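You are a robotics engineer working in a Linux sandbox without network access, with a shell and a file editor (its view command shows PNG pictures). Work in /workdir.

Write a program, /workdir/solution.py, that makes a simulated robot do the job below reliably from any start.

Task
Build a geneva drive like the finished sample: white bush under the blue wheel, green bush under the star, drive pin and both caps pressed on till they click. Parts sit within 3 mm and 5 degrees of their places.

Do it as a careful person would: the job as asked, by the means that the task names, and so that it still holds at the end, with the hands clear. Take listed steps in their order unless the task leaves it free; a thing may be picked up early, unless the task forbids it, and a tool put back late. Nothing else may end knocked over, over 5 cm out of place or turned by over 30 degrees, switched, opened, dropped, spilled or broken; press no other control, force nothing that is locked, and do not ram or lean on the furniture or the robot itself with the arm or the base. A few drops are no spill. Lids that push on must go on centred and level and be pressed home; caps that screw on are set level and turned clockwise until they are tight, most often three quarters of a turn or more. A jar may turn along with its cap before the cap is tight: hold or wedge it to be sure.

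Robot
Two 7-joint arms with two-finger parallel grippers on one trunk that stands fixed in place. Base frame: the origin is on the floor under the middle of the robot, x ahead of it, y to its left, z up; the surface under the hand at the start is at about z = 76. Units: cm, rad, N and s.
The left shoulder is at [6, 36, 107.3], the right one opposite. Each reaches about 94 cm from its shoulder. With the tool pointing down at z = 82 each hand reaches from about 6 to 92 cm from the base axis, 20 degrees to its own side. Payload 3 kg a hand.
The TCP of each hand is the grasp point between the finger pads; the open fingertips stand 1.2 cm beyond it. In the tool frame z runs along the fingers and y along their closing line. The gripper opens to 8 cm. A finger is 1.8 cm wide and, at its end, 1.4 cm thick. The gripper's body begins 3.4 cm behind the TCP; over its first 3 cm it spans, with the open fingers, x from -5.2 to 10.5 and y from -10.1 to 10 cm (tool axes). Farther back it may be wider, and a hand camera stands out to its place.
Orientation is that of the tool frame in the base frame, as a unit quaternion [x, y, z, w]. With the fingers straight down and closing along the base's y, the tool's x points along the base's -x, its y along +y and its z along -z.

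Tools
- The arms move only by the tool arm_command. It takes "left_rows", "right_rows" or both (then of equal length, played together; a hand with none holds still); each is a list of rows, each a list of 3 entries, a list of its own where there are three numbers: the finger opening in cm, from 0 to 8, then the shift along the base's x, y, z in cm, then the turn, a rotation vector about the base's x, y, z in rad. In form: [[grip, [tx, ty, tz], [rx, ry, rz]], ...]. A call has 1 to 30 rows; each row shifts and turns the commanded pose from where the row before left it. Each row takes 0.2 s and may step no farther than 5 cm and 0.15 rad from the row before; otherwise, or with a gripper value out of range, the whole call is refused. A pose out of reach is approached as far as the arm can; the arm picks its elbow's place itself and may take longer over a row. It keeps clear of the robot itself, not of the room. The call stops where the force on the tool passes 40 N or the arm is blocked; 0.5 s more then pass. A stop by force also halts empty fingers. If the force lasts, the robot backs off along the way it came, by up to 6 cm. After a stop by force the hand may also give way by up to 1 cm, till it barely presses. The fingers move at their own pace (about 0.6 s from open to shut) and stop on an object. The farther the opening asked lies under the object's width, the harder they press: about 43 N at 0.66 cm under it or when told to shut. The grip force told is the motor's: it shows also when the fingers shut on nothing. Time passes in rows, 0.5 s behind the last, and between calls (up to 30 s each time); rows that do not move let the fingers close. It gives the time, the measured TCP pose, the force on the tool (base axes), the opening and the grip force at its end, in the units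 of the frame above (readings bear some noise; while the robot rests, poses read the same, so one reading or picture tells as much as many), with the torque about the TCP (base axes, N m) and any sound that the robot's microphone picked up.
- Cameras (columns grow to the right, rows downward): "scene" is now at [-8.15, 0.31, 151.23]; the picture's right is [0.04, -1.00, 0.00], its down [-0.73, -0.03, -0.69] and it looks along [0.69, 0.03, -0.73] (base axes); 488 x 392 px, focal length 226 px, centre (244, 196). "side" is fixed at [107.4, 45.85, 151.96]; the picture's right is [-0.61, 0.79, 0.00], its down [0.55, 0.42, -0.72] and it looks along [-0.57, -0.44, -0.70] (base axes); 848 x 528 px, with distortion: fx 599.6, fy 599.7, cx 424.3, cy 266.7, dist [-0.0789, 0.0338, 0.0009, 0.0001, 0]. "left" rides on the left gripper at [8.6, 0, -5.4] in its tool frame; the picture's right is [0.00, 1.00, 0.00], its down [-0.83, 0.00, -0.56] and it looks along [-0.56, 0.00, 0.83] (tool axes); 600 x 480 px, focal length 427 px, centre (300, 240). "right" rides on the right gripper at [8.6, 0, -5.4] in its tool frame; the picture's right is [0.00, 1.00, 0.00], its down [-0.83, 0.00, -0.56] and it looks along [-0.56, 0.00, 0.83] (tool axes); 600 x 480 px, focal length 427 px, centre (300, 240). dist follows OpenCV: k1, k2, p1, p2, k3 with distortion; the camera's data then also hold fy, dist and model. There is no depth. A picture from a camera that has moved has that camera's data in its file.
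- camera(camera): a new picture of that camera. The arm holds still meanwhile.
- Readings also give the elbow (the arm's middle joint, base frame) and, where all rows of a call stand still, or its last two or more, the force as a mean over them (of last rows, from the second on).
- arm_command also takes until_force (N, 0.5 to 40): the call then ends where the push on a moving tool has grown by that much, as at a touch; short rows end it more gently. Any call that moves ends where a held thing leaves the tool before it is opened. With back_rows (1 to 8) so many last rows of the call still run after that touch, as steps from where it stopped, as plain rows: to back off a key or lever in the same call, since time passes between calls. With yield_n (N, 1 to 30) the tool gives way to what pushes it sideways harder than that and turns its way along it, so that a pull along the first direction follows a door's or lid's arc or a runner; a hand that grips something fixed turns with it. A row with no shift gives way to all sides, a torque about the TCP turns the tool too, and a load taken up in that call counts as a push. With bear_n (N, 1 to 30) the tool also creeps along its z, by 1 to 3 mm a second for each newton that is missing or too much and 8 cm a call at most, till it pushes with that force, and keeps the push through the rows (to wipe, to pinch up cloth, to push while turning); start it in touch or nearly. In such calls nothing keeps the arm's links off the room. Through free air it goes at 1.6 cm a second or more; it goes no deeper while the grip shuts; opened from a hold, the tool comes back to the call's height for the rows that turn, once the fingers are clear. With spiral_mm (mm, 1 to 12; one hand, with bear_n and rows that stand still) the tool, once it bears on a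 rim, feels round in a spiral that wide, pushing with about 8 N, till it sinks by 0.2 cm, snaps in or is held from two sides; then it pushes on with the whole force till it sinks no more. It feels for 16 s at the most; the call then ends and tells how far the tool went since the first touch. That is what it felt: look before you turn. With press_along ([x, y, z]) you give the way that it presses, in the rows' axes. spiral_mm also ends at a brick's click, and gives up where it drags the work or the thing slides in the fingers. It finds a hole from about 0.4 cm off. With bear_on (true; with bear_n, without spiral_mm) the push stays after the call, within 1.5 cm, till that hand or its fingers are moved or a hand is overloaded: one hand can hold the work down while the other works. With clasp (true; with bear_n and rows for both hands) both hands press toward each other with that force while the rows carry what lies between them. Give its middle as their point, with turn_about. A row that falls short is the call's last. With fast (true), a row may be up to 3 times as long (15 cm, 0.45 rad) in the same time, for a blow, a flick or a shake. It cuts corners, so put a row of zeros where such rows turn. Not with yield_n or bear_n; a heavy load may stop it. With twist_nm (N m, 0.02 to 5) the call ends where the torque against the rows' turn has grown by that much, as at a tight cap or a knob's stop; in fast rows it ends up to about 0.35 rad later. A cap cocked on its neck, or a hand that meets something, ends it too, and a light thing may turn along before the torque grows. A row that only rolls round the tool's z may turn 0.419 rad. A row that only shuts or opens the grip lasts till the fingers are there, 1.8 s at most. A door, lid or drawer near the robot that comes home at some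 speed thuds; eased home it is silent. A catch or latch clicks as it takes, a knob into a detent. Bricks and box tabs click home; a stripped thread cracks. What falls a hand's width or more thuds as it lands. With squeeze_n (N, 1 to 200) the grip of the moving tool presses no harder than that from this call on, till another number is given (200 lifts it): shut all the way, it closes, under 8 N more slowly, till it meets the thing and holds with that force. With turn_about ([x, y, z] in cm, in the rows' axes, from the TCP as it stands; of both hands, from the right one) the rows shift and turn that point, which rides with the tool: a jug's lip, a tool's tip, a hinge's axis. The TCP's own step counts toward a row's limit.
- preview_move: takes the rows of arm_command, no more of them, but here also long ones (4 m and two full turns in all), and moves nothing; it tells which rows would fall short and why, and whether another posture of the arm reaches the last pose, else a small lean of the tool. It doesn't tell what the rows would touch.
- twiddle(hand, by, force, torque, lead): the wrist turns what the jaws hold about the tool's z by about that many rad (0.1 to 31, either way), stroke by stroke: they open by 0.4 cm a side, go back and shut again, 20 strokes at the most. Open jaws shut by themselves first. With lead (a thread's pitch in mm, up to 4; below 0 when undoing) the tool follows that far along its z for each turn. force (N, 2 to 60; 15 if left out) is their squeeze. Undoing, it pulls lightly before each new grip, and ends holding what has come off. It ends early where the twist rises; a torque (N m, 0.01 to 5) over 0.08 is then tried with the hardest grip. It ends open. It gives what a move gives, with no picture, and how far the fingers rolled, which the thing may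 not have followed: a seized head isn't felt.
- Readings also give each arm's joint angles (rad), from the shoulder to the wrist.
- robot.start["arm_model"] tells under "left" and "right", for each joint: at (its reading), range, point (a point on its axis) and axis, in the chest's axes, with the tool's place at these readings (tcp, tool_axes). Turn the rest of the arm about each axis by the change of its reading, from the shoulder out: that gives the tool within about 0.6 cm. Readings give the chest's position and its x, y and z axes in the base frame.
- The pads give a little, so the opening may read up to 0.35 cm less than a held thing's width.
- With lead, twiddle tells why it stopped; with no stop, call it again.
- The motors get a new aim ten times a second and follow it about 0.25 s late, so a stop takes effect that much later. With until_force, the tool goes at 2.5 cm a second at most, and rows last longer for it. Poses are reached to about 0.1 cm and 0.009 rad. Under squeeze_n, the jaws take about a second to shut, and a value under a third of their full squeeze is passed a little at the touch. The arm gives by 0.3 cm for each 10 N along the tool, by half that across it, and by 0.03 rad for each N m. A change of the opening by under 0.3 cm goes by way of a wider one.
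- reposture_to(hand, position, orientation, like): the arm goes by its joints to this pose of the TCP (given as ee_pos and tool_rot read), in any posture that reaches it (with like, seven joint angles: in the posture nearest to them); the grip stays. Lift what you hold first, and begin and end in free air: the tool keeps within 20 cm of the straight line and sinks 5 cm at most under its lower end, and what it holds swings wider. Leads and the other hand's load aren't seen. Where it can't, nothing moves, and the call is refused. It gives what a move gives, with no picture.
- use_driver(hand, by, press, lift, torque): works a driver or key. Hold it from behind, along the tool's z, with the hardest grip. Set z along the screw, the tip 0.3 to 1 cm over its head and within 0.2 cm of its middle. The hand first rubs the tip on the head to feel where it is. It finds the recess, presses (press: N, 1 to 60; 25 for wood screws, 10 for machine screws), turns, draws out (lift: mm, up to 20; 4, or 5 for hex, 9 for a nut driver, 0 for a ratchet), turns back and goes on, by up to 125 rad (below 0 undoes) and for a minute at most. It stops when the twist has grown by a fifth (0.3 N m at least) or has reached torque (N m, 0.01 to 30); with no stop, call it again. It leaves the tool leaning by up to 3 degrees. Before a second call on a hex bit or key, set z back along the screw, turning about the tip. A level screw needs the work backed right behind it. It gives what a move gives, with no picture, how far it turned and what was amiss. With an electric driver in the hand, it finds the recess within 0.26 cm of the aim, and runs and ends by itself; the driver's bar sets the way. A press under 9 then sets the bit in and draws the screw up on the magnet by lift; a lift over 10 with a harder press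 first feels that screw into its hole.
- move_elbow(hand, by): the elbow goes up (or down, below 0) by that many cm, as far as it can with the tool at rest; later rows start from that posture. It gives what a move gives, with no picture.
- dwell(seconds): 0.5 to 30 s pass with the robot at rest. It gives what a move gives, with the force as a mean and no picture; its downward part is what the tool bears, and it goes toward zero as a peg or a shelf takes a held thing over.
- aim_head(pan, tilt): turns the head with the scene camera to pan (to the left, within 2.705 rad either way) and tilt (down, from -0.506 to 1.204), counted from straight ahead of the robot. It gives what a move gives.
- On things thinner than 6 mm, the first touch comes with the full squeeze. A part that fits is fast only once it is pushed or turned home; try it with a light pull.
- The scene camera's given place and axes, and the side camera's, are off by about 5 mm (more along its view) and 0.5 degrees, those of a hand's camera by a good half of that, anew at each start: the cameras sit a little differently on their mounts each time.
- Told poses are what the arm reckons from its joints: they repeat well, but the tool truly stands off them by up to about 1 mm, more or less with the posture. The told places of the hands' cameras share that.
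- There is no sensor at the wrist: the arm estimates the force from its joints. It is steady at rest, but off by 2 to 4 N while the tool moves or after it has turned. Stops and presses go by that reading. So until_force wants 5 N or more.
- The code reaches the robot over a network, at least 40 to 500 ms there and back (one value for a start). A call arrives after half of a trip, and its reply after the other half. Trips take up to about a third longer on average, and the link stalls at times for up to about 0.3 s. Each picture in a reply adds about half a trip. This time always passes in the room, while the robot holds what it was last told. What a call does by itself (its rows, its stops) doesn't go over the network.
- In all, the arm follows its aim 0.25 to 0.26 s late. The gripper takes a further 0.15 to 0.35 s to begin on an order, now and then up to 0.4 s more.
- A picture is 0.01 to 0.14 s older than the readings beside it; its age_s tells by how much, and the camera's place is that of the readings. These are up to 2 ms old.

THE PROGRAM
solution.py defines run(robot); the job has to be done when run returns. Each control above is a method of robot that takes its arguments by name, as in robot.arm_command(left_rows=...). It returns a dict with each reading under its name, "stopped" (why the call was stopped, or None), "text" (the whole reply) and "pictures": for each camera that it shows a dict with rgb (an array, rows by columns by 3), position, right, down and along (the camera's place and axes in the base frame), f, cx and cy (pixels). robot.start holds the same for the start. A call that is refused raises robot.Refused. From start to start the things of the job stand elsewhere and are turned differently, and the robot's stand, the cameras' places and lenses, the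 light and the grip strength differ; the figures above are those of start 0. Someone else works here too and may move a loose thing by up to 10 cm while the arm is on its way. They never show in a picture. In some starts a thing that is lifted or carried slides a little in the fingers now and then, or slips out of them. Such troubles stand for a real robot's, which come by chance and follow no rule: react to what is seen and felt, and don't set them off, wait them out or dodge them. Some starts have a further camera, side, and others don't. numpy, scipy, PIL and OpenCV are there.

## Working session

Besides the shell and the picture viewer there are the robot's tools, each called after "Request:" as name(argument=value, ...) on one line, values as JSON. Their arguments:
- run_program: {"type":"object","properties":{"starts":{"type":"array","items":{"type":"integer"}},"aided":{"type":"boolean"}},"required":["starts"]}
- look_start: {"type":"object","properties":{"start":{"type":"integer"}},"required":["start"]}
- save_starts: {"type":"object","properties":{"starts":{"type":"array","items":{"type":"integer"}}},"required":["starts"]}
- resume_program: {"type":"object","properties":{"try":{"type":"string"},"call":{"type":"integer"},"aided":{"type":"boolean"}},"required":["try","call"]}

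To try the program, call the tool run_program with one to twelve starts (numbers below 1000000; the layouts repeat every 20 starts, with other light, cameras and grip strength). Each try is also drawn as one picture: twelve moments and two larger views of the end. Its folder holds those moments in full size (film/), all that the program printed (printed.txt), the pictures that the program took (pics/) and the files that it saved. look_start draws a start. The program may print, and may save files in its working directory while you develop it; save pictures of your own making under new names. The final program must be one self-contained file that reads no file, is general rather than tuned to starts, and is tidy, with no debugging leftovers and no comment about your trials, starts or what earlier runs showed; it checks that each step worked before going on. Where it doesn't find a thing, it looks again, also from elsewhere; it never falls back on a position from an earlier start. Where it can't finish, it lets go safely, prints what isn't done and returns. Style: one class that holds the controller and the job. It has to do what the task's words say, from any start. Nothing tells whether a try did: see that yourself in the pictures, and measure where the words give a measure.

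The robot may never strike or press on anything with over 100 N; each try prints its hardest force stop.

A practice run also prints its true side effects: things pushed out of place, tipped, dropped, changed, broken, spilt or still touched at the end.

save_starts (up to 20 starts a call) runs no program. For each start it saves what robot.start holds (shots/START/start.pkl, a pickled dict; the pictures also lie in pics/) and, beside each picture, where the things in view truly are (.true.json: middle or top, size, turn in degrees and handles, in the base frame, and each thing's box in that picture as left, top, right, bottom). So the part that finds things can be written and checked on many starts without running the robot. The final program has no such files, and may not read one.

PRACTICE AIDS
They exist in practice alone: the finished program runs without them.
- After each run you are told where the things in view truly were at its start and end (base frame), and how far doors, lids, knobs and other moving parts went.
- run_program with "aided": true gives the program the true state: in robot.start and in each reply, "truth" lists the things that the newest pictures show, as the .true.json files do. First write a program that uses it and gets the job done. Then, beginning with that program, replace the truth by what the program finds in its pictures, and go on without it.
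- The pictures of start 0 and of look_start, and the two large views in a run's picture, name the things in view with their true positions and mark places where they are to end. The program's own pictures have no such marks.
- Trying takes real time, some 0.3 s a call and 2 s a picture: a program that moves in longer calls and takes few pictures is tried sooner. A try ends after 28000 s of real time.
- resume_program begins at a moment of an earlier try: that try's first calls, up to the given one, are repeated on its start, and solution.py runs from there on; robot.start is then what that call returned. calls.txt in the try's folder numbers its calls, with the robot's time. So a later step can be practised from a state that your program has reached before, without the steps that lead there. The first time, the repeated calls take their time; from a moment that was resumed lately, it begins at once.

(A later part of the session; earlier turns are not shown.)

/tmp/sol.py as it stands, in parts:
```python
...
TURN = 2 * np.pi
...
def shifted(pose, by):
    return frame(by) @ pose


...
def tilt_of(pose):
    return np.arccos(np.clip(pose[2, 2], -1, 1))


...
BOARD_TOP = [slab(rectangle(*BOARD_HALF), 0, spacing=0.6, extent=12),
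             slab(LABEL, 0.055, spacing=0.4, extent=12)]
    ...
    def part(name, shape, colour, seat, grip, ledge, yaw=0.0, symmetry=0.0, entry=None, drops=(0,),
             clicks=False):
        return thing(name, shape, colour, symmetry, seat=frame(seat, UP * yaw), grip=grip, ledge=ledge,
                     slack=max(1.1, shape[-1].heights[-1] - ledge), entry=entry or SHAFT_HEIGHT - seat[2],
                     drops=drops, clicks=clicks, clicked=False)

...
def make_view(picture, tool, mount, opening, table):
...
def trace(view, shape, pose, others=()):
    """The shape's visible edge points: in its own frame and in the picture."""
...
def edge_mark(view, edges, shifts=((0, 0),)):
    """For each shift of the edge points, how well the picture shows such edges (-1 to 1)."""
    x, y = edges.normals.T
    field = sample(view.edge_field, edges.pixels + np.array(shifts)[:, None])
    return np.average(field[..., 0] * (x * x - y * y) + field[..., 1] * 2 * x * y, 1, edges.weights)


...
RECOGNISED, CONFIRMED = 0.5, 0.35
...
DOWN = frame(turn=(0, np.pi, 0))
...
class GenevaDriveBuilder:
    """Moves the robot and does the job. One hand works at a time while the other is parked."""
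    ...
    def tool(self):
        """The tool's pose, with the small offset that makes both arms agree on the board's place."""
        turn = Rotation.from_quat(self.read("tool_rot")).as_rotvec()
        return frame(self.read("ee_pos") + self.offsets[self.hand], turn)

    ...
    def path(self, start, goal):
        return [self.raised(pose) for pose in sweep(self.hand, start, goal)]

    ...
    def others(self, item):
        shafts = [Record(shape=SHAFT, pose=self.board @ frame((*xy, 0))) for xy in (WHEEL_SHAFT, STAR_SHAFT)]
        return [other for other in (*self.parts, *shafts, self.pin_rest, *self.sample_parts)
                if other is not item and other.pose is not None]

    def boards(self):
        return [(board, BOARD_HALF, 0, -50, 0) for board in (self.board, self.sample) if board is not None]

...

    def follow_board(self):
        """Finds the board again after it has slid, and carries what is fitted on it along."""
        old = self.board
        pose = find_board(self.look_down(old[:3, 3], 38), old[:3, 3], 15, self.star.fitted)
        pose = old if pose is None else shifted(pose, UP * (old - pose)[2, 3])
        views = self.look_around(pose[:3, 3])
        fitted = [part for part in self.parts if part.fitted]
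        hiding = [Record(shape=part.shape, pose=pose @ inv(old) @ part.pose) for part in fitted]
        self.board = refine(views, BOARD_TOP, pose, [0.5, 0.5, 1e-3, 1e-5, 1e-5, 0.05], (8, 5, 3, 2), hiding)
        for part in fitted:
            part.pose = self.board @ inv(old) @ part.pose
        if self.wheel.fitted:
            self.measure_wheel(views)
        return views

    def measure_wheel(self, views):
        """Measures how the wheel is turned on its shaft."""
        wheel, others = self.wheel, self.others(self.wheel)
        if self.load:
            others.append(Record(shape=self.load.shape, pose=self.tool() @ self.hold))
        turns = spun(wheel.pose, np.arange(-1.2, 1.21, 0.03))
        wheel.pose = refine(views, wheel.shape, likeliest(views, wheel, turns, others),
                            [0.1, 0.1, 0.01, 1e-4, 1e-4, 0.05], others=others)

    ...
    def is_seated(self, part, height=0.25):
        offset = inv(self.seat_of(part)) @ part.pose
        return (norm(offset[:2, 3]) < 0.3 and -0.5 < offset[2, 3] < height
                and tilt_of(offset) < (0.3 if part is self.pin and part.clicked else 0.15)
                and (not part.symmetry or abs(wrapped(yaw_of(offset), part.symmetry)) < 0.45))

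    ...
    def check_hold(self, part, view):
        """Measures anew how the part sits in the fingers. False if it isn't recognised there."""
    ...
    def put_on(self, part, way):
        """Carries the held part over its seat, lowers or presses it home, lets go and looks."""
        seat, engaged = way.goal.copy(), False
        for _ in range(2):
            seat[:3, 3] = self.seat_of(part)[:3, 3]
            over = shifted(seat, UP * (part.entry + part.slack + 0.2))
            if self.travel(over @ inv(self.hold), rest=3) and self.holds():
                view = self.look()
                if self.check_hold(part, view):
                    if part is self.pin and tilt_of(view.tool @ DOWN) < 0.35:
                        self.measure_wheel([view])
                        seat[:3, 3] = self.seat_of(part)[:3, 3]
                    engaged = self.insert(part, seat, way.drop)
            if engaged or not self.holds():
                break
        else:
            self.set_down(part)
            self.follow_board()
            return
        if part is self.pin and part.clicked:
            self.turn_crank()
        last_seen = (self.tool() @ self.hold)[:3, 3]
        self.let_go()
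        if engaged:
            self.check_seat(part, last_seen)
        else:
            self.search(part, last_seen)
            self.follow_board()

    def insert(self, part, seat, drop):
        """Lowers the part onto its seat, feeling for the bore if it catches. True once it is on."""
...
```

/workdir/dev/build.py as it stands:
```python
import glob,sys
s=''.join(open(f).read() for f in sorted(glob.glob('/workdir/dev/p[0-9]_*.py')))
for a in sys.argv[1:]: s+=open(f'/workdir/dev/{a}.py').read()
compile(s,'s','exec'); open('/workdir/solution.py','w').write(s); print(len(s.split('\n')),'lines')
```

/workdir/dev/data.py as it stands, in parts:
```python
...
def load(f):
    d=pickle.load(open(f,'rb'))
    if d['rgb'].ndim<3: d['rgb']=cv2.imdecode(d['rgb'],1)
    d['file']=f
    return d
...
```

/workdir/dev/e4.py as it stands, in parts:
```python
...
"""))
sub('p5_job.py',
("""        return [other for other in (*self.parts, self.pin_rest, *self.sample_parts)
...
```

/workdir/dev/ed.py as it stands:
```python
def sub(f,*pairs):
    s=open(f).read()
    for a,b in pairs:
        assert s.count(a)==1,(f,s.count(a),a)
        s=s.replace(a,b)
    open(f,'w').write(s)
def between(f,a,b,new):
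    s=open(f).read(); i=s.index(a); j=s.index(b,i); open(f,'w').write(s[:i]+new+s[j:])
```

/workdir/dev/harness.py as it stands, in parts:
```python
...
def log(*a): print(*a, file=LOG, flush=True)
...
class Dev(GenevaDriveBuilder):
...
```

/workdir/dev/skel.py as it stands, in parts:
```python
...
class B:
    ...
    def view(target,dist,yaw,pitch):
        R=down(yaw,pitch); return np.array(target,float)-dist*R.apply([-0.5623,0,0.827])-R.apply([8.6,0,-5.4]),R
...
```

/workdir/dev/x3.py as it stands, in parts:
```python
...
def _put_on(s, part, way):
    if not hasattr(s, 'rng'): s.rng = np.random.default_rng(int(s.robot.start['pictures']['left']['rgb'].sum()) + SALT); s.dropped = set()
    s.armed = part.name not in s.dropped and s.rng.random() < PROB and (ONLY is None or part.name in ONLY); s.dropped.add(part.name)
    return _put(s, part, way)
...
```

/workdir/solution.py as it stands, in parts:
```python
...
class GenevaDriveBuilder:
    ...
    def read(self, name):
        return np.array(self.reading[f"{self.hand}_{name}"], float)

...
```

```bash
cd /workdir/dev; export OMP_NUM_THREADS=1 OPENBLAS_NUM_THREADS=1; python - <<'E'
from ed import sub
sub('p5_job.py',("""    def boards(self):
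""","""    def others_and_load(self, item):
        held = [Record(shape=self.load.shape, pose=self.tool() @ self.hold)] if self.load else []
        return self.others(item) + held

    def boards(self):
"""),
("""        wheel, others = self.wheel, self.others(self.wheel)
        if self.load:
            others.append(Record(shape=self.load.shape, pose=self.tool() @ self.hold))
""","""        wheel, others = self.wheel, self.others_and_load(self.wheel)
"""),
("""    def follow_board(self):
""","""    def board_is_unmoved(self, view):
        \"\"\"Whether the view shows the board's edges about where they are taken to be.\"\"\"
        edges = trace(view, BOARD_TOP, self.board, self.others_and_load(self.load))
        steps = np.linspace(-0.3, 0.3, 13) * view.scale
        return edges.share < 0.1 or edge_mark(view, edges, list(product(steps, steps))).max() > RECOGNISED

    def follow_board(self):
"""),
("""                if self.check_hold(part, view):
""","""                if self.check_hold(part, view) and self.board_is_unmoved(view):
"""))
E
cat p[1-5]_*.py > /tmp/sol.py; cat > t23.py <<'E'
import sys,pickle,glob; sys.path.insert(0,'/tmp')
from sol import *
from multiprocessing import Pool
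def job(f):
  try:
    d=pickle.load(open(f,'rb')); d['rgb']=cv2.imdecode(d['rgb'],1)
    v=make_view(d,d['tool'],d['mount'],d['opening'],d['table'])
    b=GenevaDriveBuilder(Record(start={})); b.board=d['board']
    for p,q in zip(b.parts,d['poses']): p.pose=q
    i=next(i for i,p in enumerate(b.parts) if not b.is_seated(p))
    b.parts[i].pose=d['tool']@d['hold']
    e=trace(v,BOARD_TOP,b.board,b.others(None))
    if e.share<.1: return 9,e.share,i,f
    st=np.linspace(-.3,.3,13)*v.scale
    return round(edge_mark(v,e,list(product(st,st))).max(),2),round(e.share,2),i,f[14:],round(tilt_of(d['tool']@DOWN),1)
  except Exception as x: return 10,0,0,str(x)
fs=sorted(glob.glob('/workdir/runs/0*_start*/shot_*_put_on.pkl'))
with Pool(4) as P: R=P.map(job,fs)
R.sort(); print(len(R), sum(r[0]==9 for r in R), sum(r[0]==10 for r in R))
for r in R[:10]: print(*r)
E
python t23.py; cat x3.py | head -30
```

```text
524 0 0
0.2 0.52 4 014_start45/shot_247_put_on.pkl 0.1
0.25 0.31 1 014_start45/shot_257_put_on.pkl 0.1
0.26 0.36 4 012_start108/shot_263_put_on.pkl 0.0
0.42 0.14 4 009_start19/shot_437_put_on.pkl 0.8
0.43 0.14 4 009_start19/shot_327_put_on.pkl 0.8
0.44 0.14 4 009_start19/shot_330_put_on.pkl 0.8
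0.44 0.14 4 009_start19/shot_440_put_on.pkl 0.8
0.46 0.15 4 009_start19/shot_285_put_on.pkl 0.8
0.46 0.15 4 009_start19/shot_288_put_on.pkl 0.8
0.47 0.14 4 009_start19/shot_324_put_on.pkl 0.8

# ---- simulated slips
import os
PROB = 0.75; SALT = 5; ONLY = None
_put = Dev.put_on; _mv = Dev.move
def _put_on(s, part, way):
    if not hasattr(s, 'rng'): s.rng = np.random.default_rng(int(s.robot.start['pictures']['left']['rgb'].sum()) + SALT); s.dropped = set()
    s.armed = part.name not in s.dropped and s.rng.random() < PROB and (ONLY is None or part.name in ONLY); s.dropped.add(part.name)
    return _put(s, part, way)
def _move(s, *poses, **k):
    if not getattr(s, 'armed', False): return _mv(s, *poses, **k)
    s.armed = False
    rows = s.rows_through(poses, 3.0); n = int(s.rng.integers(1, max(2, len(rows) - 1)))
    rows = rows[:n] + [[s.width + 1.5, r[1], r[2]] for r in (rows + [[0, [0, 0, 0], [0, 0, 0]]] * 5)[n:n + 5]]
    for i in range(0, len(rows), 30): s.reading = s.robot.arm_command(**{s.hand + '_rows': rows[i:i + 30]})
    log('DROP', s.load.name, '#%d' % s.robot.n, s.read('ee_pos')); _mv(s, rest=6)
    return False
Dev.put_on = _put_on; Dev.move = _move
```

```bash
cd /workdir/dev; export OMP_NUM_THREADS=1 OPENBLAS_NUM_THREADS=1; grep -E "^cal|follow_board" ../runs/012_start108/log.txt ../runs/014_start45/log.txt ../runs/009_start19/log.txt | cut -c9-100 | head -20; cat > t24.py <<'E'
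import sys,pickle,glob; sys.path.insert(0,'/tmp')
from sol import *
ims=[]
for f in ('014_start45/shot_247','012_start108/shot_263','009_start19/shot_437'):
    d=pickle.load(open('/workdir/runs/'+f+'_put_on.pkl','rb')); d['rgb']=cv2.imdecode(d['rgb'],1)
    v=make_view(d,d['tool'],d['mount'],d['opening'],d['table'])
    e=trace(v,BOARD_TOP,d['board']); im=d['rgb'][...,::-1].copy()
    for p in e.pixels: cv2.circle(im,tuple(int(x) for x in p),3,(0,255,0),-1)
    ims.append(cv2.resize(im,(400,320),interpolation=cv2.INTER_AREA))
cv2.imwrite('m.png',np.hstack(ims))
E
python t24.py
```

```text
012_start108/log.txt:cal [54.99 12.02 78.02] t0 y0.1 0.27 [ 8.67 -0.13 -5.44]
012_start108/log.txt:cal [55.07 11.95 78.1 ] t0 y0.1 0.19 [ 8.53 -0.13 -5.25]
012_start108/log.txt: #204 t317 r follow_board  [55.03 12.05 78.02] t0 y0.0 L []
012_start108/log.txt: #234 t385 l follow_board  [55.   12.05 78.02] t0 y0.1 L []
012_start108/log.txt: #292 t494 r follow_board  [55.16 12.18 78.02] t0 y0.7 L []
012_start108/log.txt: #305 t522 r follow_board  [55.17 12.17 78.02] t0 y0.6 L []
012_start108/log.txt: #330 t573 r follow_board  [55.16 12.16 78.02] t0 y0.7 L []
014_start45/log.txt:cal [69.96 -8.09 78.  ] t0 y-0.2 0.44 [ 9.17 -0.03 -6.01]
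014_start45/log.txt:cal [70.02 -8.04 78.03] t0 y-0.1 0.23 [ 8.42  0.01 -5.42]
014_start45/log.txt: #183 t294 l follow_board  [70.02 -7.94 78.  ] t0 y-0.2 L []
014_start45/log.txt: #221 t361 r follow_board  [70.04 -7.98 78.  ] t0 y-0.3 L []
014_start45/log.txt: #321 t580 l follow_board  [71.16 -6.63 78.  ] t0 y-2.7 L []
014_start45/log.txt: #396 t710 l follow_board  [71.15 -6.64 78.  ] t0 y-2.8 L []
014_start45/log.txt: #430 t766 r follow_board  [71.04 -6.4  78.  ] t0 y-2.1 L []
014_start45/log.txt: #471 t836 r follow_board  [71.04 -6.43 78.  ] t0 y-2.1 L []
014_start45/log.txt: #503 t888 r follow_board  [71.06 -6.41 78.  ] t0 y-2.0 L []
009_start19/log.txt:cal [55.05  7.   78.06] t0 y0.0 0.23 [ 8.56  0.02 -5.56]
009_start19/log.txt:cal [55.06  7.04 77.99] t0 y0.3 0.25 [ 8.77 -0.22 -5.55]
```

View /workdir/dev/m.png

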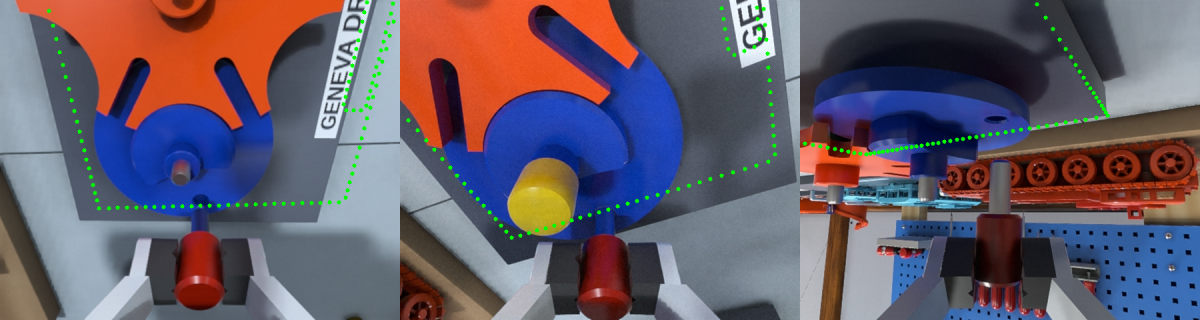

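```bash
cd /workdir/dev; export OMP_NUM_THREADS=1 OPENBLAS_NUM_THREADS=1; sed -i 's/e.share<.1:/e.share<.2:/' t23.py; python t23.py; python - <<'E'
from ed import sub
sub('p5_job.py',("return edges.share < 0.1 or edge_mark","return edges.share < 0.2 or edge_mark"),
('"""Whether the view shows the board\'s edges about where they are taken to be."""','"""False if the view should show the board\'s edges and they aren\'t where they were."""'))
E
cat > x7.py <<'E'


# ---- the belief about the board is shifted, as if someone had moved it
_put7 = Dev.put_on
def _put_on7(s, part, way):
    if not hasattr(s, 'rng7'):
        s.rng7 = np.random.default_rng(int(s.robot.start['pictures']['left']['rgb'].sum())); s.done7 = set()
    if part.name not in s.done7 and s.rng7.random() < 0.5:
        a = s.rng7.uniform(0, TURN); d = s.rng7.uniform(2, 8) * np.array([0.6 * np.cos(a), np.sin(a), 0])
        log('DROP belief', part.name, d); s.board = shifted(s.board, d)
        for p in s.parts:
            if p.fitted: p.pose = shifted(p.pose, d)
    s.done7.add(part.name)
    return _put7(s, part, way)
Dev.put_on = _put_on7
E
python build.py harness x7
```

```text
524 44 0
0.2 0.52 4 014_start45/shot_247_put_on.pkl 0.1
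0.25 0.31 1 014_start45/shot_257_put_on.pkl 0.1
0.26 0.36 4 012_start108/shot_263_put_on.pkl 0.0
0.49 0.37 3 010_start27/shot_140_put_on.pkl 0.0
0.51 0.46 3 010_start22/shot_141_put_on.pkl 0.0
0.52 0.36 3 010_start27/shot_131_put_on.pkl 0.0
0.67 0.48 1 005_start4/shot_081_put_on.pkl 0.0
0.69 0.45 4 011_start105/shot_147_put_on.pkl 0.0
0.72 0.63 4 008_start14/shot_209_put_on.pkl 0.9
0.73 0.67 4 017_start41/shot_395_put_on.pkl 0.9
1522 lines
```

Request:
run_program(starts=[23,36,28], aided=true)

```text
start 23: the program ran to its end; ended at 561 s after 353 calls; force stops 0; side effects: none; picture: runs/020_start23/film.png
truly, at the start (base frame, cm): short bush middle [57.0, 21.7, 76.5], turned 163.0 degrees; long bush middle [44.4, 0.5, 77.0], turned -128.0 degrees; drive wheel middle [44.3, -19.5, 77.5], turned 99.0 degrees; star wheel middle [64.3, -28.9, 77.0], turned 171.0 degrees; drive pin middle [42.8, 15.3, 78.2], turned 170.0 degrees; shaft cap middle [67.9, 11.1, 76.7], turned 76.0 degrees; shaft cap middle [42.4, 7.0, 76.7], turned 171.0 degrees; finished geneva sample middle [60.5, 37.0, 79.8], turned -90.0 degrees; pin rest middle [66.0, 17.0, 76.7], turned -90.0 degrees; geneva drive board middle [60.0, -3.0, 79.5], turned -90.0 degrees; model carrier middle [82.1, 0.2, 80.5], turned -91.0 degrees
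truly, at the end (base frame, cm): short bush middle [60.9, 1.4, 78.6], turned 178.0 degrees; long bush middle [60.9, -5.6, 79.1], turned -138.0 degrees; drive wheel middle [60.9, 1.4, 80.5], turned 88.0 degrees; star wheel middle [60.9, -5.6, 81.0], turned -150.0 degrees; drive pin middle [61.0, 4.9, 81.4], turned 150.0 degrees; shaft cap middle [60.9, 1.4, 82.9], turned 156.0 degrees; shaft cap middle [60.9, -5.6, 82.9], turned 152.0 degrees; finished geneva sample middle [60.5, 37.0, 79.8], turned -90.0 degrees; brake lever middle [81.0, 28.6, 90.0], turned to 0.0 degrees (shut 0.0, open -35.0)
truly, parts that move: brake lever turns from 0 (shut) to -35 (open) degrees: 0 at the start, 0 to 0 on the way, 0 at the end

start 36: the program ran to its end; ended at 1017 s after 527 calls; force stops 0; side effects: none; picture: runs/020_start36/film.png
truly, at the start (base frame, cm): short bush middle [49.9, 3.3, 76.5], turned 168.0 degrees; long bush middle [49.7, -10.1, 77.0], turned 32.0 degrees; drive wheel middle [53.9, -24.7, 77.5], turned -69.0 degrees; star wheel middle [69.1, -25.5, 77.0], turned 105.0 degrees; drive pin middle [48.0, -4.5, 78.2], turned -84.0 degrees; shaft cap middle [72.6, 10.9, 76.7], turned -110.0 degrees; shaft cap middle [58.8, 14.7, 76.7], turned -127.0 degrees; finished geneva sample middle [65.5, 37.0, 79.8], turned -90.0 degrees; pin rest middle [71.0, 17.0, 76.7], turned -90.0 degrees; brake lever middle [86.0, 28.6, 90.0], turned to 0.0 degrees (shut 0.0, open -35.0); geneva drive board middle [65.0, -3.0, 79.5], turned -90.0 degrees
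truly, at the end (base frame, cm): short bush middle [65.8, 1.5, 78.6], turned 137.0 degrees; long bush middle [65.8, -5.5, 79.1], turned 24.0 degrees; drive wheel middle [65.8, 1.5, 80.5], turned 88.0 degrees; star wheel middle [65.8, -5.5, 81.0], turned 90.0 degrees; drive pin middle [66.0, 5.0, 81.4], turned -83.0 degrees; shaft cap middle [65.8, 1.5, 82.9], turned -41.0 degrees; shaft cap middle [65.8, -5.5, 82.9], turned -130.0 degrees; finished geneva sample middle [65.5, 37.0, 79.8], turned -90.0 degrees
truly, parts that move: brake lever turns from 0 (shut) to -35 (open) degrees: 0 at the start, 0 to 0 on the way, 0 at the end; hand wheel turns from 0 (shut) to 360 (open) degrees: -0 at the start, -0 to -0 on the way, -0 at the end

start 28: the program ran to its end; ended at 506 s after 266 calls; force stops 0; side effects: none; picture: runs/020_start28/film.png
truly, at the start (base frame, cm): short bush middle [46.4, 33.2, 76.5], turned 74.0 degrees; long bush middle [56.2, 37.2, 77.0], turned 29.0 degrees; drive wheel middle [38.3, -10.0, 77.5], turned 145.0 degrees; star wheel middle [56.9, -10.1, 77.0], turned -112.0 degrees; drive pin middle [59.6, 26.9, 78.2], turned 120.0 degrees; shaft cap middle [41.1, 1.3, 76.7], turned 136.0 degrees; shaft cap middle [48.4, 27.2, 76.7], turned -127.0 degrees; geneva drive board middle [55.0, 12.0, 79.5], turned -90.0 degrees; model carrier middle [77.1, 15.2, 80.5], turned -91.0 degrees; pin rest middle [61.0, 32.0, 76.7], turned -90.0 degrees; finished geneva sample middle [55.5, 52.0, 79.8], turned -90.0 degrees; printed hatch middle [90.8, 8.5, 78.4], turned -90.0 degrees; misprinted bracket middle [88.5, 14.0, 78.4], turned -90.0 degrees; hardboard base middle [87.5, 17.0, 76.9], turned -90.0 degrees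; model railcar middle [92.3, -16.8, 80.2], turned -93.0 degrees; printed link middle [90.5, 22.5, 78.5], turned -55.0 degrees
truly, at the end (base frame, cm): short bush middle [55.9, 16.5, 78.6], turned 55.0 degrees; long bush middle [55.9, 9.5, 79.1], turned -91.0 degrees; drive wheel middle [55.9, 16.5, 80.5], turned 90.0 degrees; star wheel middle [55.9, 9.5, 81.0], turned -90.0 degrees; drive pin middle [55.9, 20.0, 81.4], turned 110.0 degrees; shaft cap middle [55.9, 9.5, 82.9], turned 126.0 degrees; shaft cap middle [55.9, 16.5, 82.9], turned -156.0 degrees; finished geneva sample middle [55.5, 52.0, 79.8], turned -90.0 degrees; pin rest middle [61.0, 32.0, 76.7], turned -90.0 degrees; brake lever middle [76.0, 43.6, 90.0], turned to 0.0 degrees (shut 0.0, open -35.0); geneva drive board middle [55.1, 12.0, 79.5], turned -90.0 degrees
truly, parts that move: hand wheel turns from 0 (shut) to 360 (open) degrees: -0 at the start, -0 to -0 on the way, -0 at the end; brake lever turns from 0 (shut) to -35 (open) degrees: 0 at the start, 0 to 0 on the way, 0 at the end
```

```bash
cd /workdir/runs; for s in 23 36 28; do echo "== $s: clicks $(grep -c -E 'snap|click' 020_start$s/log.txt) printed: $(cat 020_start$s/printed.txt | head -3)"; grep -E "DROP|follow_board|insert False|pick False|left the tool|spiral|push_home|set_down" 020_start$s/log.txt | sed 's/  */ /g' | cut -c1-100; done
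```

```text
== 23: clicks 3 printed: 
DROP belief white bush [2.43 1.23 0. ]
 #86 t129 l set_down [57.05 21.68 76.13] t0 y-6.0 err [ 0.05 -0.02 0.13] tt0 L []
 #99 t152 l follow_board [60.05 -3.01 78.13] t0 y-0.1 L []
DROP belief blue wheel [0.24 4.03 0. ]
 #154 t235 r set_down [ 44.49 -19.44 76.13] t0 y99.9 err [ 0.09 -0.04 0.08] tt0 yerr -0.1 L []
 #167 t261 r follow_board [60.07 -3.01 78.13] t0 y0.1 L []
DROP belief star [2.38 5.36 0. ]
 #243 t377 r set_down [ 64.38 -29.12 76.13] t0 y21.0 err [ 0.08 -0.02 0.08] tt0 yerr 0.0 L []
 #256 t401 r follow_board [60.14 -3.09 78.13] t0 y0.1 L []
 #351 t545 r follow_board [60.15 -3.09 78.13] t0 y0.1 L []
== 36: clicks 3 printed: 
 #59 t108 l pick False [48.2 9.71 75.99] t0 y0.0 err [-0.1 0.11 -0.01] tt0 L [0.06, 0.87]
DROP belief white bush [ 2.11 -4.02 0. ]
 #74 133.7 {} [68.0, -2.58, 85.66] F [0.2, 2.0, 0.1] w 0.0 row 6 (left hand): the held thing left th
 #101 t188 l follow_board [64.95 -3. 77.99] t0 y-0.0 L []
DROP belief blue wheel [-2.99 -6.1 0. ]
 #155 t291 r set_down [ 53.78 -24.72 75.99] t0 y-69.6 err [-0.02 -0.02 -0.06] tt0 yerr -0.6 L []
 #167 t320 r follow_board [64.99 -2.98 77.99] t0 y-0.2 L []
DROP belief star [-0.2 -5.08 0. ]
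 #243 t465 r set_down [ 69.2 -25.41 75.99] t0 y11.2 err [ 0. -0.01 -0.06] tt0 yerr 0.2 L []
 #255 t492 r follow_board [65.02 -3. 77.99] t0 y-0.2 L []
 #267 517.2 {} [68.49, -21.18, 87.08] F [0.4, 0.6, -0.2] w 0.0 row 7 (right hand): the held thing le
 #293 t570 r follow_board [65.02 -3.01 77.99] t0 y-0.1 L []
DROP belief drive pin [1.01 3.81 0. ]
 #346 t665 r set_down [47.93 -4.42 75.99] t0 y-0.7 err [-0.07 -0.02 -0.01] tt0 L []
 #359 t692 r follow_board [65. -3. 77.99] t0 y-0.1 L []
DROP belief wheel's cap [0.05 6.16 0. ]
 #415 t797 l set_down [72.45 11.04 75.99] t0 y-1.8 err [-0.05 0.04 0.02] tt0 L []
 #428 t823 l follow_board [65.01 -2.96 77.99] t0 y0.0 L []
DROP belief star's cap [-0.82 -1.8 0. ]
 #480 t913 l set_down [58.79 14.71 75.99] t0 y-3.4 err [-0.01 0.01 0.02] tt0 L []
 #494 t942 l follow_board [64.99 -2.98 77.99] t0 y-0.0 L []
 #525 t1000 l follow_board [64.98 -2.95 77.99] t0 y-0.2 L []
== 28: clicks 3 printed: 
DROP belief blue wheel [-1.82 -3.23 0. ]
 #108 t198 r set_down [38.23 -9.92 76.04] t0 y145.5 err [-0.07 0.08 -0.01] tt0 yerr 0.5 L []
 #121 t228 r follow_board [54.99 12.05 78.04] t0 y0.1 L []
 #128 t246 l pick False [ 40.14 -17.81 76.04] t0 y143.0 err [-0.06 -0.01 -0.01] tt0 yerr -0.0 L [0.1
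 #263 t487 r follow_board [55.06 12.08 78.04] t0 y0.1 L []
```

```bash
cd /workdir/dev; python build.py; cd ..; awk 'length>110' solution.py; python - <<'E'
import ast,re
s=open('solution.py').read(); t=ast.parse(s)
names=[n.name for n in ast.walk(t) if isinstance(n,(ast.FunctionDef,ast.ClassDef))]
names+=[x.id for n in t.body if isinstance(n,ast.Assign) for tg in n.targets for x in ast.walk(tg) if isinstance(x,ast.Name)]
names+=[(a.asname or a.name) for n in t.body if isinstance(n,(ast.Import,ast.ImportFrom)) for a in n.names]
print('unused',[n for n in names if len(re.findall(r'\b'+n+r'\b',s))<2])
print('classes',[n.name for n in ast.walk(t) if isinstance(n,ast.ClassDef)])
E
grep -n -E "open\(|truth|pickle|imwrite|print\(|\.save|\.load\(" solution.py; grep -n "#" solution.py | cut -c1-120; md5sum solution.py
```

```text
1441 lines
unused ['__init__']
classes ['GenevaDriveBuilder']
1430:            print(f"Stopped: {trouble}. Not done: {left}.")
15:# ---------------------------------------------------------------------------------- geometry
77:# ------------------------------------------------------------------------------------ shapes
78:# An outline is a function that gives the signed distance from it, negative inside. A slab is an
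79:# outline drawn up through levels (height, inset), where the insets hold for the radii in bevel.
80:# A shape is a list of slabs.
193:# The board's frame lies in the middle of its top, with the label toward -x.
240:# ------------------------------------------------------------------------------------ vision
241:# A view is a hand camera's picture with the tool's pose and the camera's mount on the tool.
466:# ----------------------------------------------------------------------------------- finding
467:# A likeness over RECOGNISED tells a thing anywhere, one over CONFIRMED where it is known to be.
691:# ---------------------------------------------------------------------------------- planning
692:# A solid is (pose, half sizes, radius, bottom, top): a rectangle, grown by radius and drawn up.
850:# --------------------------------------------------------------------------------------- job
869:    # Moving
964:    # What is known of the bench
992:    # Looking
1172:    # Planning
1220:    # Handling
1385:    # The job
9f6d945c56a4fd42f2f3ad240369c921  solution.py
```

Request:
run_program(starts=[300,301,302,303,304,305,306,307,308,309])

```text
start 300: the program ran to its end; ended at 561 s after 313 calls; force stops 0; side effects: none; picture: runs/021_start300/film.png
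truly, at the start (base frame, cm): short bush middle [55.0, 12.2, 76.5], turned 91.0 degrees; long bush middle [55.0, 17.6, 77.0], turned -112.0 degrees; drive wheel middle [56.4, -10.9, 77.5], turned -16.0 degrees; star wheel middle [74.5, -9.7, 77.0], turned -72.0 degrees; drive pin middle [63.2, 34.9, 78.2], turned 129.0 degrees; shaft cap middle [48.3, 7.6, 76.7], turned -61.0 degrees; shaft cap middle [66.8, 33.1, 76.7], turned -2.0 degrees; pin rest middle [76.0, 32.0, 76.7], turned -90.0 degrees; finished geneva sample middle [70.5, 52.0, 79.8], turned -90.0 degrees; geneva drive board middle [70.0, 12.0, 79.5], turned -90.0 degrees
truly, at the end (base frame, cm): short bush middle [70.9, 16.4, 78.6], turned 101.0 degrees; long bush middle [71.0, 9.4, 79.1], turned -152.0 degrees; drive wheel middle [71.0, 16.3, 80.5], turned 90.0 degrees; star wheel middle [71.0, 9.4, 81.0], turned -30.0 degrees; drive pin middle [71.0, 19.8, 81.4], turned 99.0 degrees; shaft cap middle [71.0, 16.3, 82.9], turned -71.0 degrees; shaft cap middle [71.0, 9.3, 82.9], turned 7.0 degrees; finished geneva sample middle [70.5, 52.0, 79.8], turned -90.0 degrees
truly, parts that move: hand wheel turns from 0 (shut) to 360 (open) degrees: -0 at the start, -0 to -0 on the way, -0 at the end

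start 301: the program ran to its end; ended at 346 s after 207 calls; force stops 0; side effects: none; picture: runs/021_start301/film.png
truly, at the start (base frame, cm): short bush middle [48.3, 30.8, 76.5], turned -175.0 degrees; long bush middle [45.9, 10.7, 77.0], turned 31.0 degrees; drive wheel middle [45.1, -16.3, 77.5], turned 174.0 degrees; star wheel middle [70.2, -20.9, 77.0], turned 87.0 degrees; drive pin middle [49.3, 25.5, 78.2], turned -64.0 degrees; shaft cap middle [54.0, 21.7, 76.7], turned 1.0 degrees; shaft cap middle [45.7, 2.4, 76.7], turned -114.0 degrees; finished geneva sample middle [60.5, 42.0, 79.8], turned -90.0 degrees; geneva drive board middle [60.0, 2.0, 79.5], turned -90.0 degrees; pin rest middle [66.0, 22.0, 76.7], turned -90.0 degrees; hand wheel middle [94.8, 44.4, 96.7], turned to -0.0 degrees (shut 0.0, open 360.0); brake model middle [86.6, 53.2, 87.2], turned -90.0 degrees; model carrier middle [82.1, 5.2, 80.5], turned -91.0 degrees
truly, at the end (base frame, cm): short bush middle [60.9, 6.5, 78.6], turned 86.0 degrees; long bush middle [60.9, -0.5, 79.1], turned 31.0 degrees; drive wheel middle [60.9, 6.5, 80.5], turned 90.0 degrees; star wheel middle [60.9, -0.5, 81.0], turned 150.0 degrees; drive pin middle [60.9, 10.0, 81.4], turned -74.0 degrees; shaft cap middle [60.9, -0.5, 82.9], turned -19.0 degrees; shaft cap middle [60.9, 6.5, 82.9], turned -113.0 degrees; finished geneva sample middle [60.5, 42.0, 79.8], turned -90.0 degrees; brake lever middle [81.0, 33.6, 90.0], turned to 0.0 degrees (shut 0.0, open -35.0); pin rest middle [66.0, 22.0, 76.7], turned -90.0 degrees
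truly, parts that move: hand wheel turns from 0 (shut) to 360 (open) degrees: -0 at the start, -0 to -0 on the way, -0 at the end; brake lever turns from 0 (shut) to -35 (open) degrees: 0 at the start, 0 to 0 on the way, 0 at the end

start 302: the program ran to its end; ended at 582 s after 302 calls; force stops 0; side effects: none; picture: runs/021_start302/film.png
truly, at the start (base frame, cm): short bush middle [52.0, 1.9, 76.5], turned 149.0 degrees; long bush middle [45.9, 0.8, 77.0], turned 76.0 degrees; drive wheel middle [53.4, -20.1, 77.5], turned 34.0 degrees; star wheel middle [67.6, -16.4, 77.0], turned 91.0 degrees; drive pin middle [57.0, 22.8, 78.2], turned -93.0 degrees; shaft cap middle [52.0, 7.4, 76.7], turned -15.0 degrees; shaft cap middle [68.8, 16.6, 76.7], turned -11.0 degrees; finished geneva sample middle [65.5, 42.0, 79.8], turned -90.0 degrees; pin rest middle [71.0, 22.0, 76.7], turned -90.0 degrees; geneva drive board middle [65.0, 2.0, 79.5], turned -90.0 degrees
truly, at the end (base frame, cm): short bush middle [65.9, 6.5, 78.6], turned 159.0 degrees; long bush middle [65.9, -0.5, 79.1], turned 88.0 degrees; drive wheel middle [65.9, 6.5, 80.5], turned 89.0 degrees; star wheel middle [65.9, -0.5, 81.0], turned 90.0 degrees; drive pin middle [66.0, 9.9, 81.4], turned -53.0 degrees; shaft cap middle [65.9, 6.5, 82.9], turned -18.0 degrees; shaft cap middle [65.9, -0.5, 82.9], turned 19.0 degrees; finished geneva sample middle [65.5, 42.0, 79.8], turned -90.0 degrees

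start 303: the program ran to its end; ended at 374 s after 209 calls; force stops 0; side effects: none; picture: runs/021_start303/film.png
truly, at the start (base frame, cm): short bush middle [57.0, 21.7, 76.5], turned 163.0 degrees; long bush middle [44.4, 0.5, 77.0], turned -128.0 degrees; drive wheel middle [44.3, -19.5, 77.5], turned 99.0 degrees; star wheel middle [64.3, -28.9, 77.0], turned 171.0 degrees; drive pin middle [42.8, 15.3, 78.2], turned 170.0 degrees; shaft cap middle [67.9, 11.1, 76.7], turned 76.0 degrees; shaft cap middle [42.4, 7.0, 76.7], turned 171.0 degrees; geneva drive board middle [60.0, -3.0, 79.5], turned -90.0 degrees; brake lever middle [81.0, 28.6, 90.0], turned to 0.0 degrees (shut 0.0, open -35.0); finished geneva sample middle [60.5, 37.0, 79.8], turned -90.0 degrees; pin rest middle [66.0, 17.0, 76.7], turned -90.0 degrees; model carrier middle [82.1, 0.2, 80.5], turned -91.0 degrees
truly, at the end (base frame, cm): short bush middle [60.9, 1.5, 78.6], turned 93.0 degrees; long bush middle [60.9, -5.5, 79.1], turned -138.0 degrees; drive wheel middle [60.9, 1.5, 80.5], turned 90.0 degrees; star wheel middle [60.9, -5.5, 81.0], turned -150.0 degrees; drive pin middle [60.9, 4.9, 81.4], turned 160.0 degrees; shaft cap middle [60.9, 1.5, 82.9], turned 156.0 degrees; shaft cap middle [60.9, -5.5, 82.9], turned 152.0 degrees; finished geneva sample middle [60.5, 37.0, 79.8], turned -90.0 degrees; brake lever middle [81.0, 28.6, 90.0], turned to 0.0 degrees (shut 0.0, open -35.0)
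truly, parts that move: brake lever turns from 0 (shut) to -35 (open) degrees: 0 at the start, 0 to 0 on the way, 0 at the end

start 304: the program ran to its end; ended at 351 s after 213 calls; force stops 0; side effects: none; picture: runs/021_start304/film.png
truly, at the start (base frame, cm): short bush middle [60.8, 31.6, 76.5], turned -104.0 degrees; long bush middle [48.3, 20.9, 77.0], turned -169.0 degrees; drive wheel middle [46.7, -7.8, 77.5], turned -170.0 degrees; star wheel middle [62.6, -9.7, 77.0], turned -147.0 degrees; drive pin middle [48.8, 32.3, 78.2], turned 13.0 degrees; shaft cap middle [42.9, 6.6, 76.7], turned 121.0 degrees; shaft cap middle [47.0, 26.4, 76.7], turned -143.0 degrees; finished geneva sample middle [60.5, 52.0, 79.8], turned -90.0 degrees; geneva drive board middle [60.0, 12.0, 79.5], turned -90.0 degrees; brake lever middle [81.0, 43.6, 90.0], turned to 0.0 degrees (shut 0.0, open -35.0); pin rest middle [66.0, 32.0, 76.7], turned -90.0 degrees; model carrier middle [82.1, 15.2, 80.5], turned -91.0 degrees
truly, at the end (base frame, cm): short bush middle [60.8, 16.5, 78.6], turned -101.0 degrees; long bush middle [60.9, 9.6, 79.1], turned -141.0 degrees; drive wheel middle [60.9, 16.5, 80.5], turned 90.0 degrees; star wheel middle [60.8, 9.5, 81.0], turned -150.0 degrees; drive pin middle [60.9, 20.0, 81.4], turned -26.0 degrees; shaft cap middle [60.9, 16.6, 82.9], turned 121.0 degrees; shaft cap middle [60.9, 9.6, 82.9], turned -163.0 degrees; finished geneva sample middle [60.5, 52.0, 79.8], turned -90.0 degrees; pin rest middle [66.0, 32.0, 76.7], turned -90.0 degrees; brake lever middle [81.0, 43.6, 90.0], turned to 0.0 degrees (shut 0.0, open -35.0)
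truly, parts that move: brake lever turns from 0 (shut) to -35 (open) degrees: 0 at the start, 0 to 0 on the way, 0 at the end

start 305: the program ran to its end; ended at 357 s after 210 calls; force stops 0; side effects: none; picture: runs/021_start305/film.png
truly, at the start (base frame, cm): short bush middle [60.2, 6.9, 76.5], turned 29.0 degrees; long bush middle [68.7, 13.3, 77.0], turned -106.0 degrees; drive wheel middle [53.9, -19.1, 77.5], turned -176.0 degrees; star wheel middle [73.9, -29.1, 77.0], turned 123.0 degrees; drive pin middle [52.2, 6.7, 78.2], turned -93.0 degrees; shaft cap middle [57.0, 19.3, 76.7], turned 60.0 degrees; shaft cap middle [56.1, 0.3, 76.7], turned 113.0 degrees; finished geneva sample middle [70.5, 32.0, 79.8], turned -90.0 degrees; pin rest middle [76.0, 12.0, 76.7], turned -90.0 degrees; brake lever middle [91.0, 23.6, 90.0], turned to 0.0 degrees (shut 0.0, open -35.0); geneva drive board middle [70.0, -8.0, 79.5], turned -90.0 degrees
truly, at the end (base frame, cm): short bush middle [70.9, -3.5, 78.6], turned 17.0 degrees; long bush middle [70.8, -10.5, 79.1], turned -86.0 degrees; drive wheel middle [70.9, -3.5, 80.5], turned 89.0 degrees; star wheel middle [70.8, -10.5, 81.0], turned 150.0 degrees; drive pin middle [70.9, 0.0, 81.4], turned -103.0 degrees; shaft cap middle [70.8, -10.5, 82.9], turned 40.0 degrees; shaft cap middle [70.9, -3.5, 82.9], turned 114.0 degrees; finished geneva sample middle [70.5, 32.0, 79.8], turned -90.0 degrees
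truly, parts that move: brake lever turns from 0 (shut) to -35 (open) degrees: 0 at the start, 0 to 0 on the way, 0 at the end

start 306: the program ran to its end; ended at 336 s after 212 calls; force stops 0; side effects: none; picture: runs/021_start306/film.png
truly, at the start (base frame, cm): short bush middle [50.5, 18.4, 76.5], turned 29.0 degrees; long bush middle [51.9, 8.9, 77.0], turned 28.0 degrees; drive wheel middle [52.7, 0.1, 77.5], turned 94.0 degrees; star wheel middle [77.4, -24.8, 77.0], turned 2.0 degrees; drive pin middle [59.9, 22.9, 78.2], turned -89.0 degrees; shaft cap middle [54.7, 13.5, 76.7], turned 101.0 degrees; shaft cap middle [70.7, 11.8, 76.7], turned -80.0 degrees; geneva drive board middle [70.0, -3.0, 79.5], turned -90.0 degrees; finished geneva sample middle [70.5, 37.0, 79.8], turned -90.0 degrees; model carrier middle [92.1, 0.2, 80.5], turned -91.0 degrees; pin rest middle [76.0, 17.0, 76.7], turned -90.0 degrees
truly, at the end (base frame, cm): short bush middle [70.9, 1.5, 78.6], turned 7.0 degrees; long bush middle [70.9, -5.5, 79.1], turned 38.0 degrees; drive wheel middle [70.9, 1.5, 80.5], turned 88.0 degrees; star wheel middle [70.8, -5.5, 81.0], turned 30.0 degrees; drive pin middle [71.0, 5.0, 81.4], turned -99.0 degrees; shaft cap middle [70.9, -5.5, 82.9], turned 71.0 degrees; shaft cap middle [70.9, 1.5, 82.9], turned -90.0 degrees; finished geneva sample middle [70.5, 37.0, 79.8], turned -90.0 degrees
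truly, parts that move: brake lever turns from 0 (shut) to -35 (open) degrees: 0 at the start, 0 to 0 on the way, 0 at the end

start 307: the program ran to its end; ended at 324 s after 206 calls; force stops 0; side effects: none; picture: runs/021_start307/film.png
truly, at the start (base frame, cm): short bush middle [45.0, -0.9, 76.5], turned -177.0 degrees; long bush middle [57.8, 14.8, 77.0], turned -24.0 degrees; drive wheel middle [49.5, -29.0, 77.5], turned 138.0 degrees; star wheel middle [70.9, -29.7, 77.0], turned -87.0 degrees; drive pin middle [52.9, 5.7, 78.2], turned -17.0 degrees; shaft cap middle [66.2, 11.7, 76.7], turned -77.0 degrees; shaft cap middle [50.8, -7.8, 76.7], turned 94.0 degrees; pin rest middle [71.0, 12.0, 76.7], turned -90.0 degrees; geneva drive board middle [65.0, -8.0, 79.5], turned -90.0 degrees; finished geneva sample middle [65.5, 32.0, 79.8], turned -90.0 degrees; brake lever middle [86.0, 23.6, 90.0], turned to 0.0 degrees (shut 0.0, open -35.0); model carrier middle [87.1, -4.8, 80.5], turned -91.0 degrees
truly, at the end (base frame, cm): short bush middle [65.9, -3.5, 78.6], turned 173.0 degrees; long bush middle [65.9, -10.5, 79.1], turned -13.0 degrees; drive wheel middle [65.9, -3.5, 80.5], turned 89.0 degrees; star wheel middle [65.9, -10.5, 81.0], turned -90.0 degrees; drive pin middle [65.9, 0.0, 81.4], turned -17.0 degrees; shaft cap middle [65.9, -10.5, 82.9], turned -97.0 degrees; shaft cap middle [65.9, -3.5, 82.9], turned 95.0 degrees; finished geneva sample middle [65.5, 32.0, 79.8], turned -90.0 degrees
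truly, parts that move: brake lever turns from 0 (shut) to -35 (open) degrees: 0 at the start, 0 to 0 on the way, 0 at the end

start 308: the program ran to its end; ended at 315 s after 209 calls; force stops 0; side effects: none; picture: runs/021_start308/film.png
truly, at the start (base frame, cm): short bush middle [46.4, 33.2, 76.5], turned 74.0 degrees; long bush middle [56.2, 37.2, 77.0], turned 29.0 degrees; drive wheel middle [38.3, -10.0, 77.5], turned 145.0 degrees; star wheel middle [56.9, -10.1, 77.0], turned -112.0 degrees; drive pin middle [59.6, 26.9, 78.2], turned 120.0 degrees; shaft cap middle [41.1, 1.3, 76.7], turned 136.0 degrees; shaft cap middle [48.4, 27.2, 76.7], turned -127.0 degrees; brake lever middle [76.0, 43.6, 90.0], turned to 0.0 degrees (shut 0.0, open -35.0); finished geneva sample middle [55.5, 52.0, 79.8], turned -90.0 degrees; pin rest middle [61.0, 32.0, 76.7], turned -90.0 degrees; geneva drive board middle [55.0, 12.0, 79.5], turned -90.0 degrees; hand wheel middle [89.8, 54.5, 96.7], turned to -0.0 degrees (shut 0.0, open 360.0)
truly, at the end (base frame, cm): short bush middle [55.9, 16.5, 78.6], turned 54.0 degrees; long bush middle [55.8, 9.5, 79.1], turned -91.0 degrees; drive wheel middle [55.9, 16.5, 80.5], turned 91.0 degrees; star wheel middle [55.8, 9.5, 81.0], turned -90.0 degrees; drive pin middle [55.8, 20.0, 81.4], turned 110.0 degrees; shaft cap middle [55.8, 9.5, 82.9], turned 136.0 degrees; shaft cap middle [55.9, 16.5, 82.9], turned -147.0 degrees; finished geneva sample middle [55.5, 52.0, 79.8], turned -90.0 degrees; pin rest middle [61.0, 32.0, 76.7], turned -90.0 degrees; brake lever middle [76.0, 43.6, 90.0], turned to 0.0 degrees (shut 0.0, open -35.0); geneva drive board middle [55.0, 12.0, 79.5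], turned -90.0 degrees
truly, parts that move: brake lever turns from 0 (shut) to -35 (open) degrees: 0 at the start, 0 to 0 on the way, 0 at the end; hand wheel turns from 0 (shut) to 360 (open) degrees: -0 at the start, -0 to -0 on the way, -0 at the end

start 309: the program ran to its end; ended at 324 s after 211 calls; force stops 0; side effects: none; picture: runs/021_start309/film.png
truly, at the start (base frame, cm): short bush middle [63.8, 6.2, 76.5], turned 6.0 degrees; long bush middle [64.6, 16.2, 77.0], turned -179.0 degrees; drive wheel middle [56.0, -28.6, 77.5], turned 92.0 degrees; star wheel middle [70.3, -30.3, 77.0], turned -73.0 degrees; drive pin middle [80.9, -3.1, 78.2], turned 162.0 degrees; shaft cap middle [56.7, -12.0, 76.7], turned -114.0 degrees; shaft cap middle [56.1, 12.9, 76.7], turned 50.0 degrees; pin rest middle [76.0, 12.0, 76.7], turned -90.0 degrees; finished geneva sample middle [70.5, 32.0, 79.8], turned -90.0 degrees; geneva drive board middle [70.0, -8.0, 79.5], turned -90.0 degrees
truly, at the end (base frame, cm): short bush middle [70.9, -3.5, 78.6], turned -26.0 degrees; long bush middle [70.9, -10.4, 79.1], turned -169.0 degrees; drive wheel middle [70.9, -3.5, 80.5], turned 92.0 degrees; star wheel middle [70.9, -10.5, 81.0], turned -30.0 degrees; drive pin middle [70.8, 0.0, 81.4], turned 91.0 degrees; shaft cap middle [70.9, -3.4, 82.9], turned -104.0 degrees; shaft cap middle [70.9, -10.4, 82.9], turned 20.0 degrees; finished geneva sample middle [70.5, 32.0, 79.8], turned -90.0 degrees
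```

```bash
cd /workdir/dev; cat ../runs/021_start30*/printed.txt | head; cat > mont.py <<'E'
import sys,glob,cv2,numpy as np
run,a,b=sys.argv[1],int(sys.argv[2]),int(sys.argv[3]); out=sys.argv[4]
fs=sorted(f for f in glob.glob(f'/workdir/runs/{run}/pics/*.png') if '/000_' not in f)
cams=[l.split() for l in open(f'/workdir/runs/{run}/calls.txt') if l.strip().endswith('camera')]
print(len(fs),len(cams),[f.split('/')[-1] for f in fs[:3]])
ims=[]
for i,f in list(enumerate(fs))[a:b]:
    im=cv2.resize(cv2.imread(f),(160,128),interpolation=cv2.INTER_AREA)
    cv2.putText(im,f'{i} '+f.split('/')[-1][:5],(2,12),0,.4,(0,255,0),1); ims.append(im)
while len(ims)%10: ims.append(ims[0]*0)
cv2.imwrite(out,np.vstack([np.hstack(ims[i:i+10]) for i in range(0,len(ims),10)]))
E
python mont.py 021_start300 15 95 m.png; ls ../runs/021_start300/pics | grep png | tr '\n' ' ' | cut -c1-600
```

```text
83 83 ['006_right.png', '009_right.png', '013_right.png']
000_left.png 000_right.png 000_scene.png 000_side.png 006_right.png 009_right.png 013_right.png 017_right.png 020_right.png 024_right.png 028_right.png 033_right.png 040_left.png 043_left.png 047_left.png 051_left.png 055_left.png 059_left.png 065_left.png 071_left.png 073_left.png 078_left.png 082_left.png 089_left.png 094_left.png 098_left.png 101_left.png 105_left.png 114_left.png 120_right.png 123_right.png 127_right.png 133_right.png 136_right.png 140_right.png 143_right.png 151_left.png 154_left.png 158_left.png 161_left.png 168_left.png 173_left.png 175_left.png 179_left.png 182_left.pn
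```

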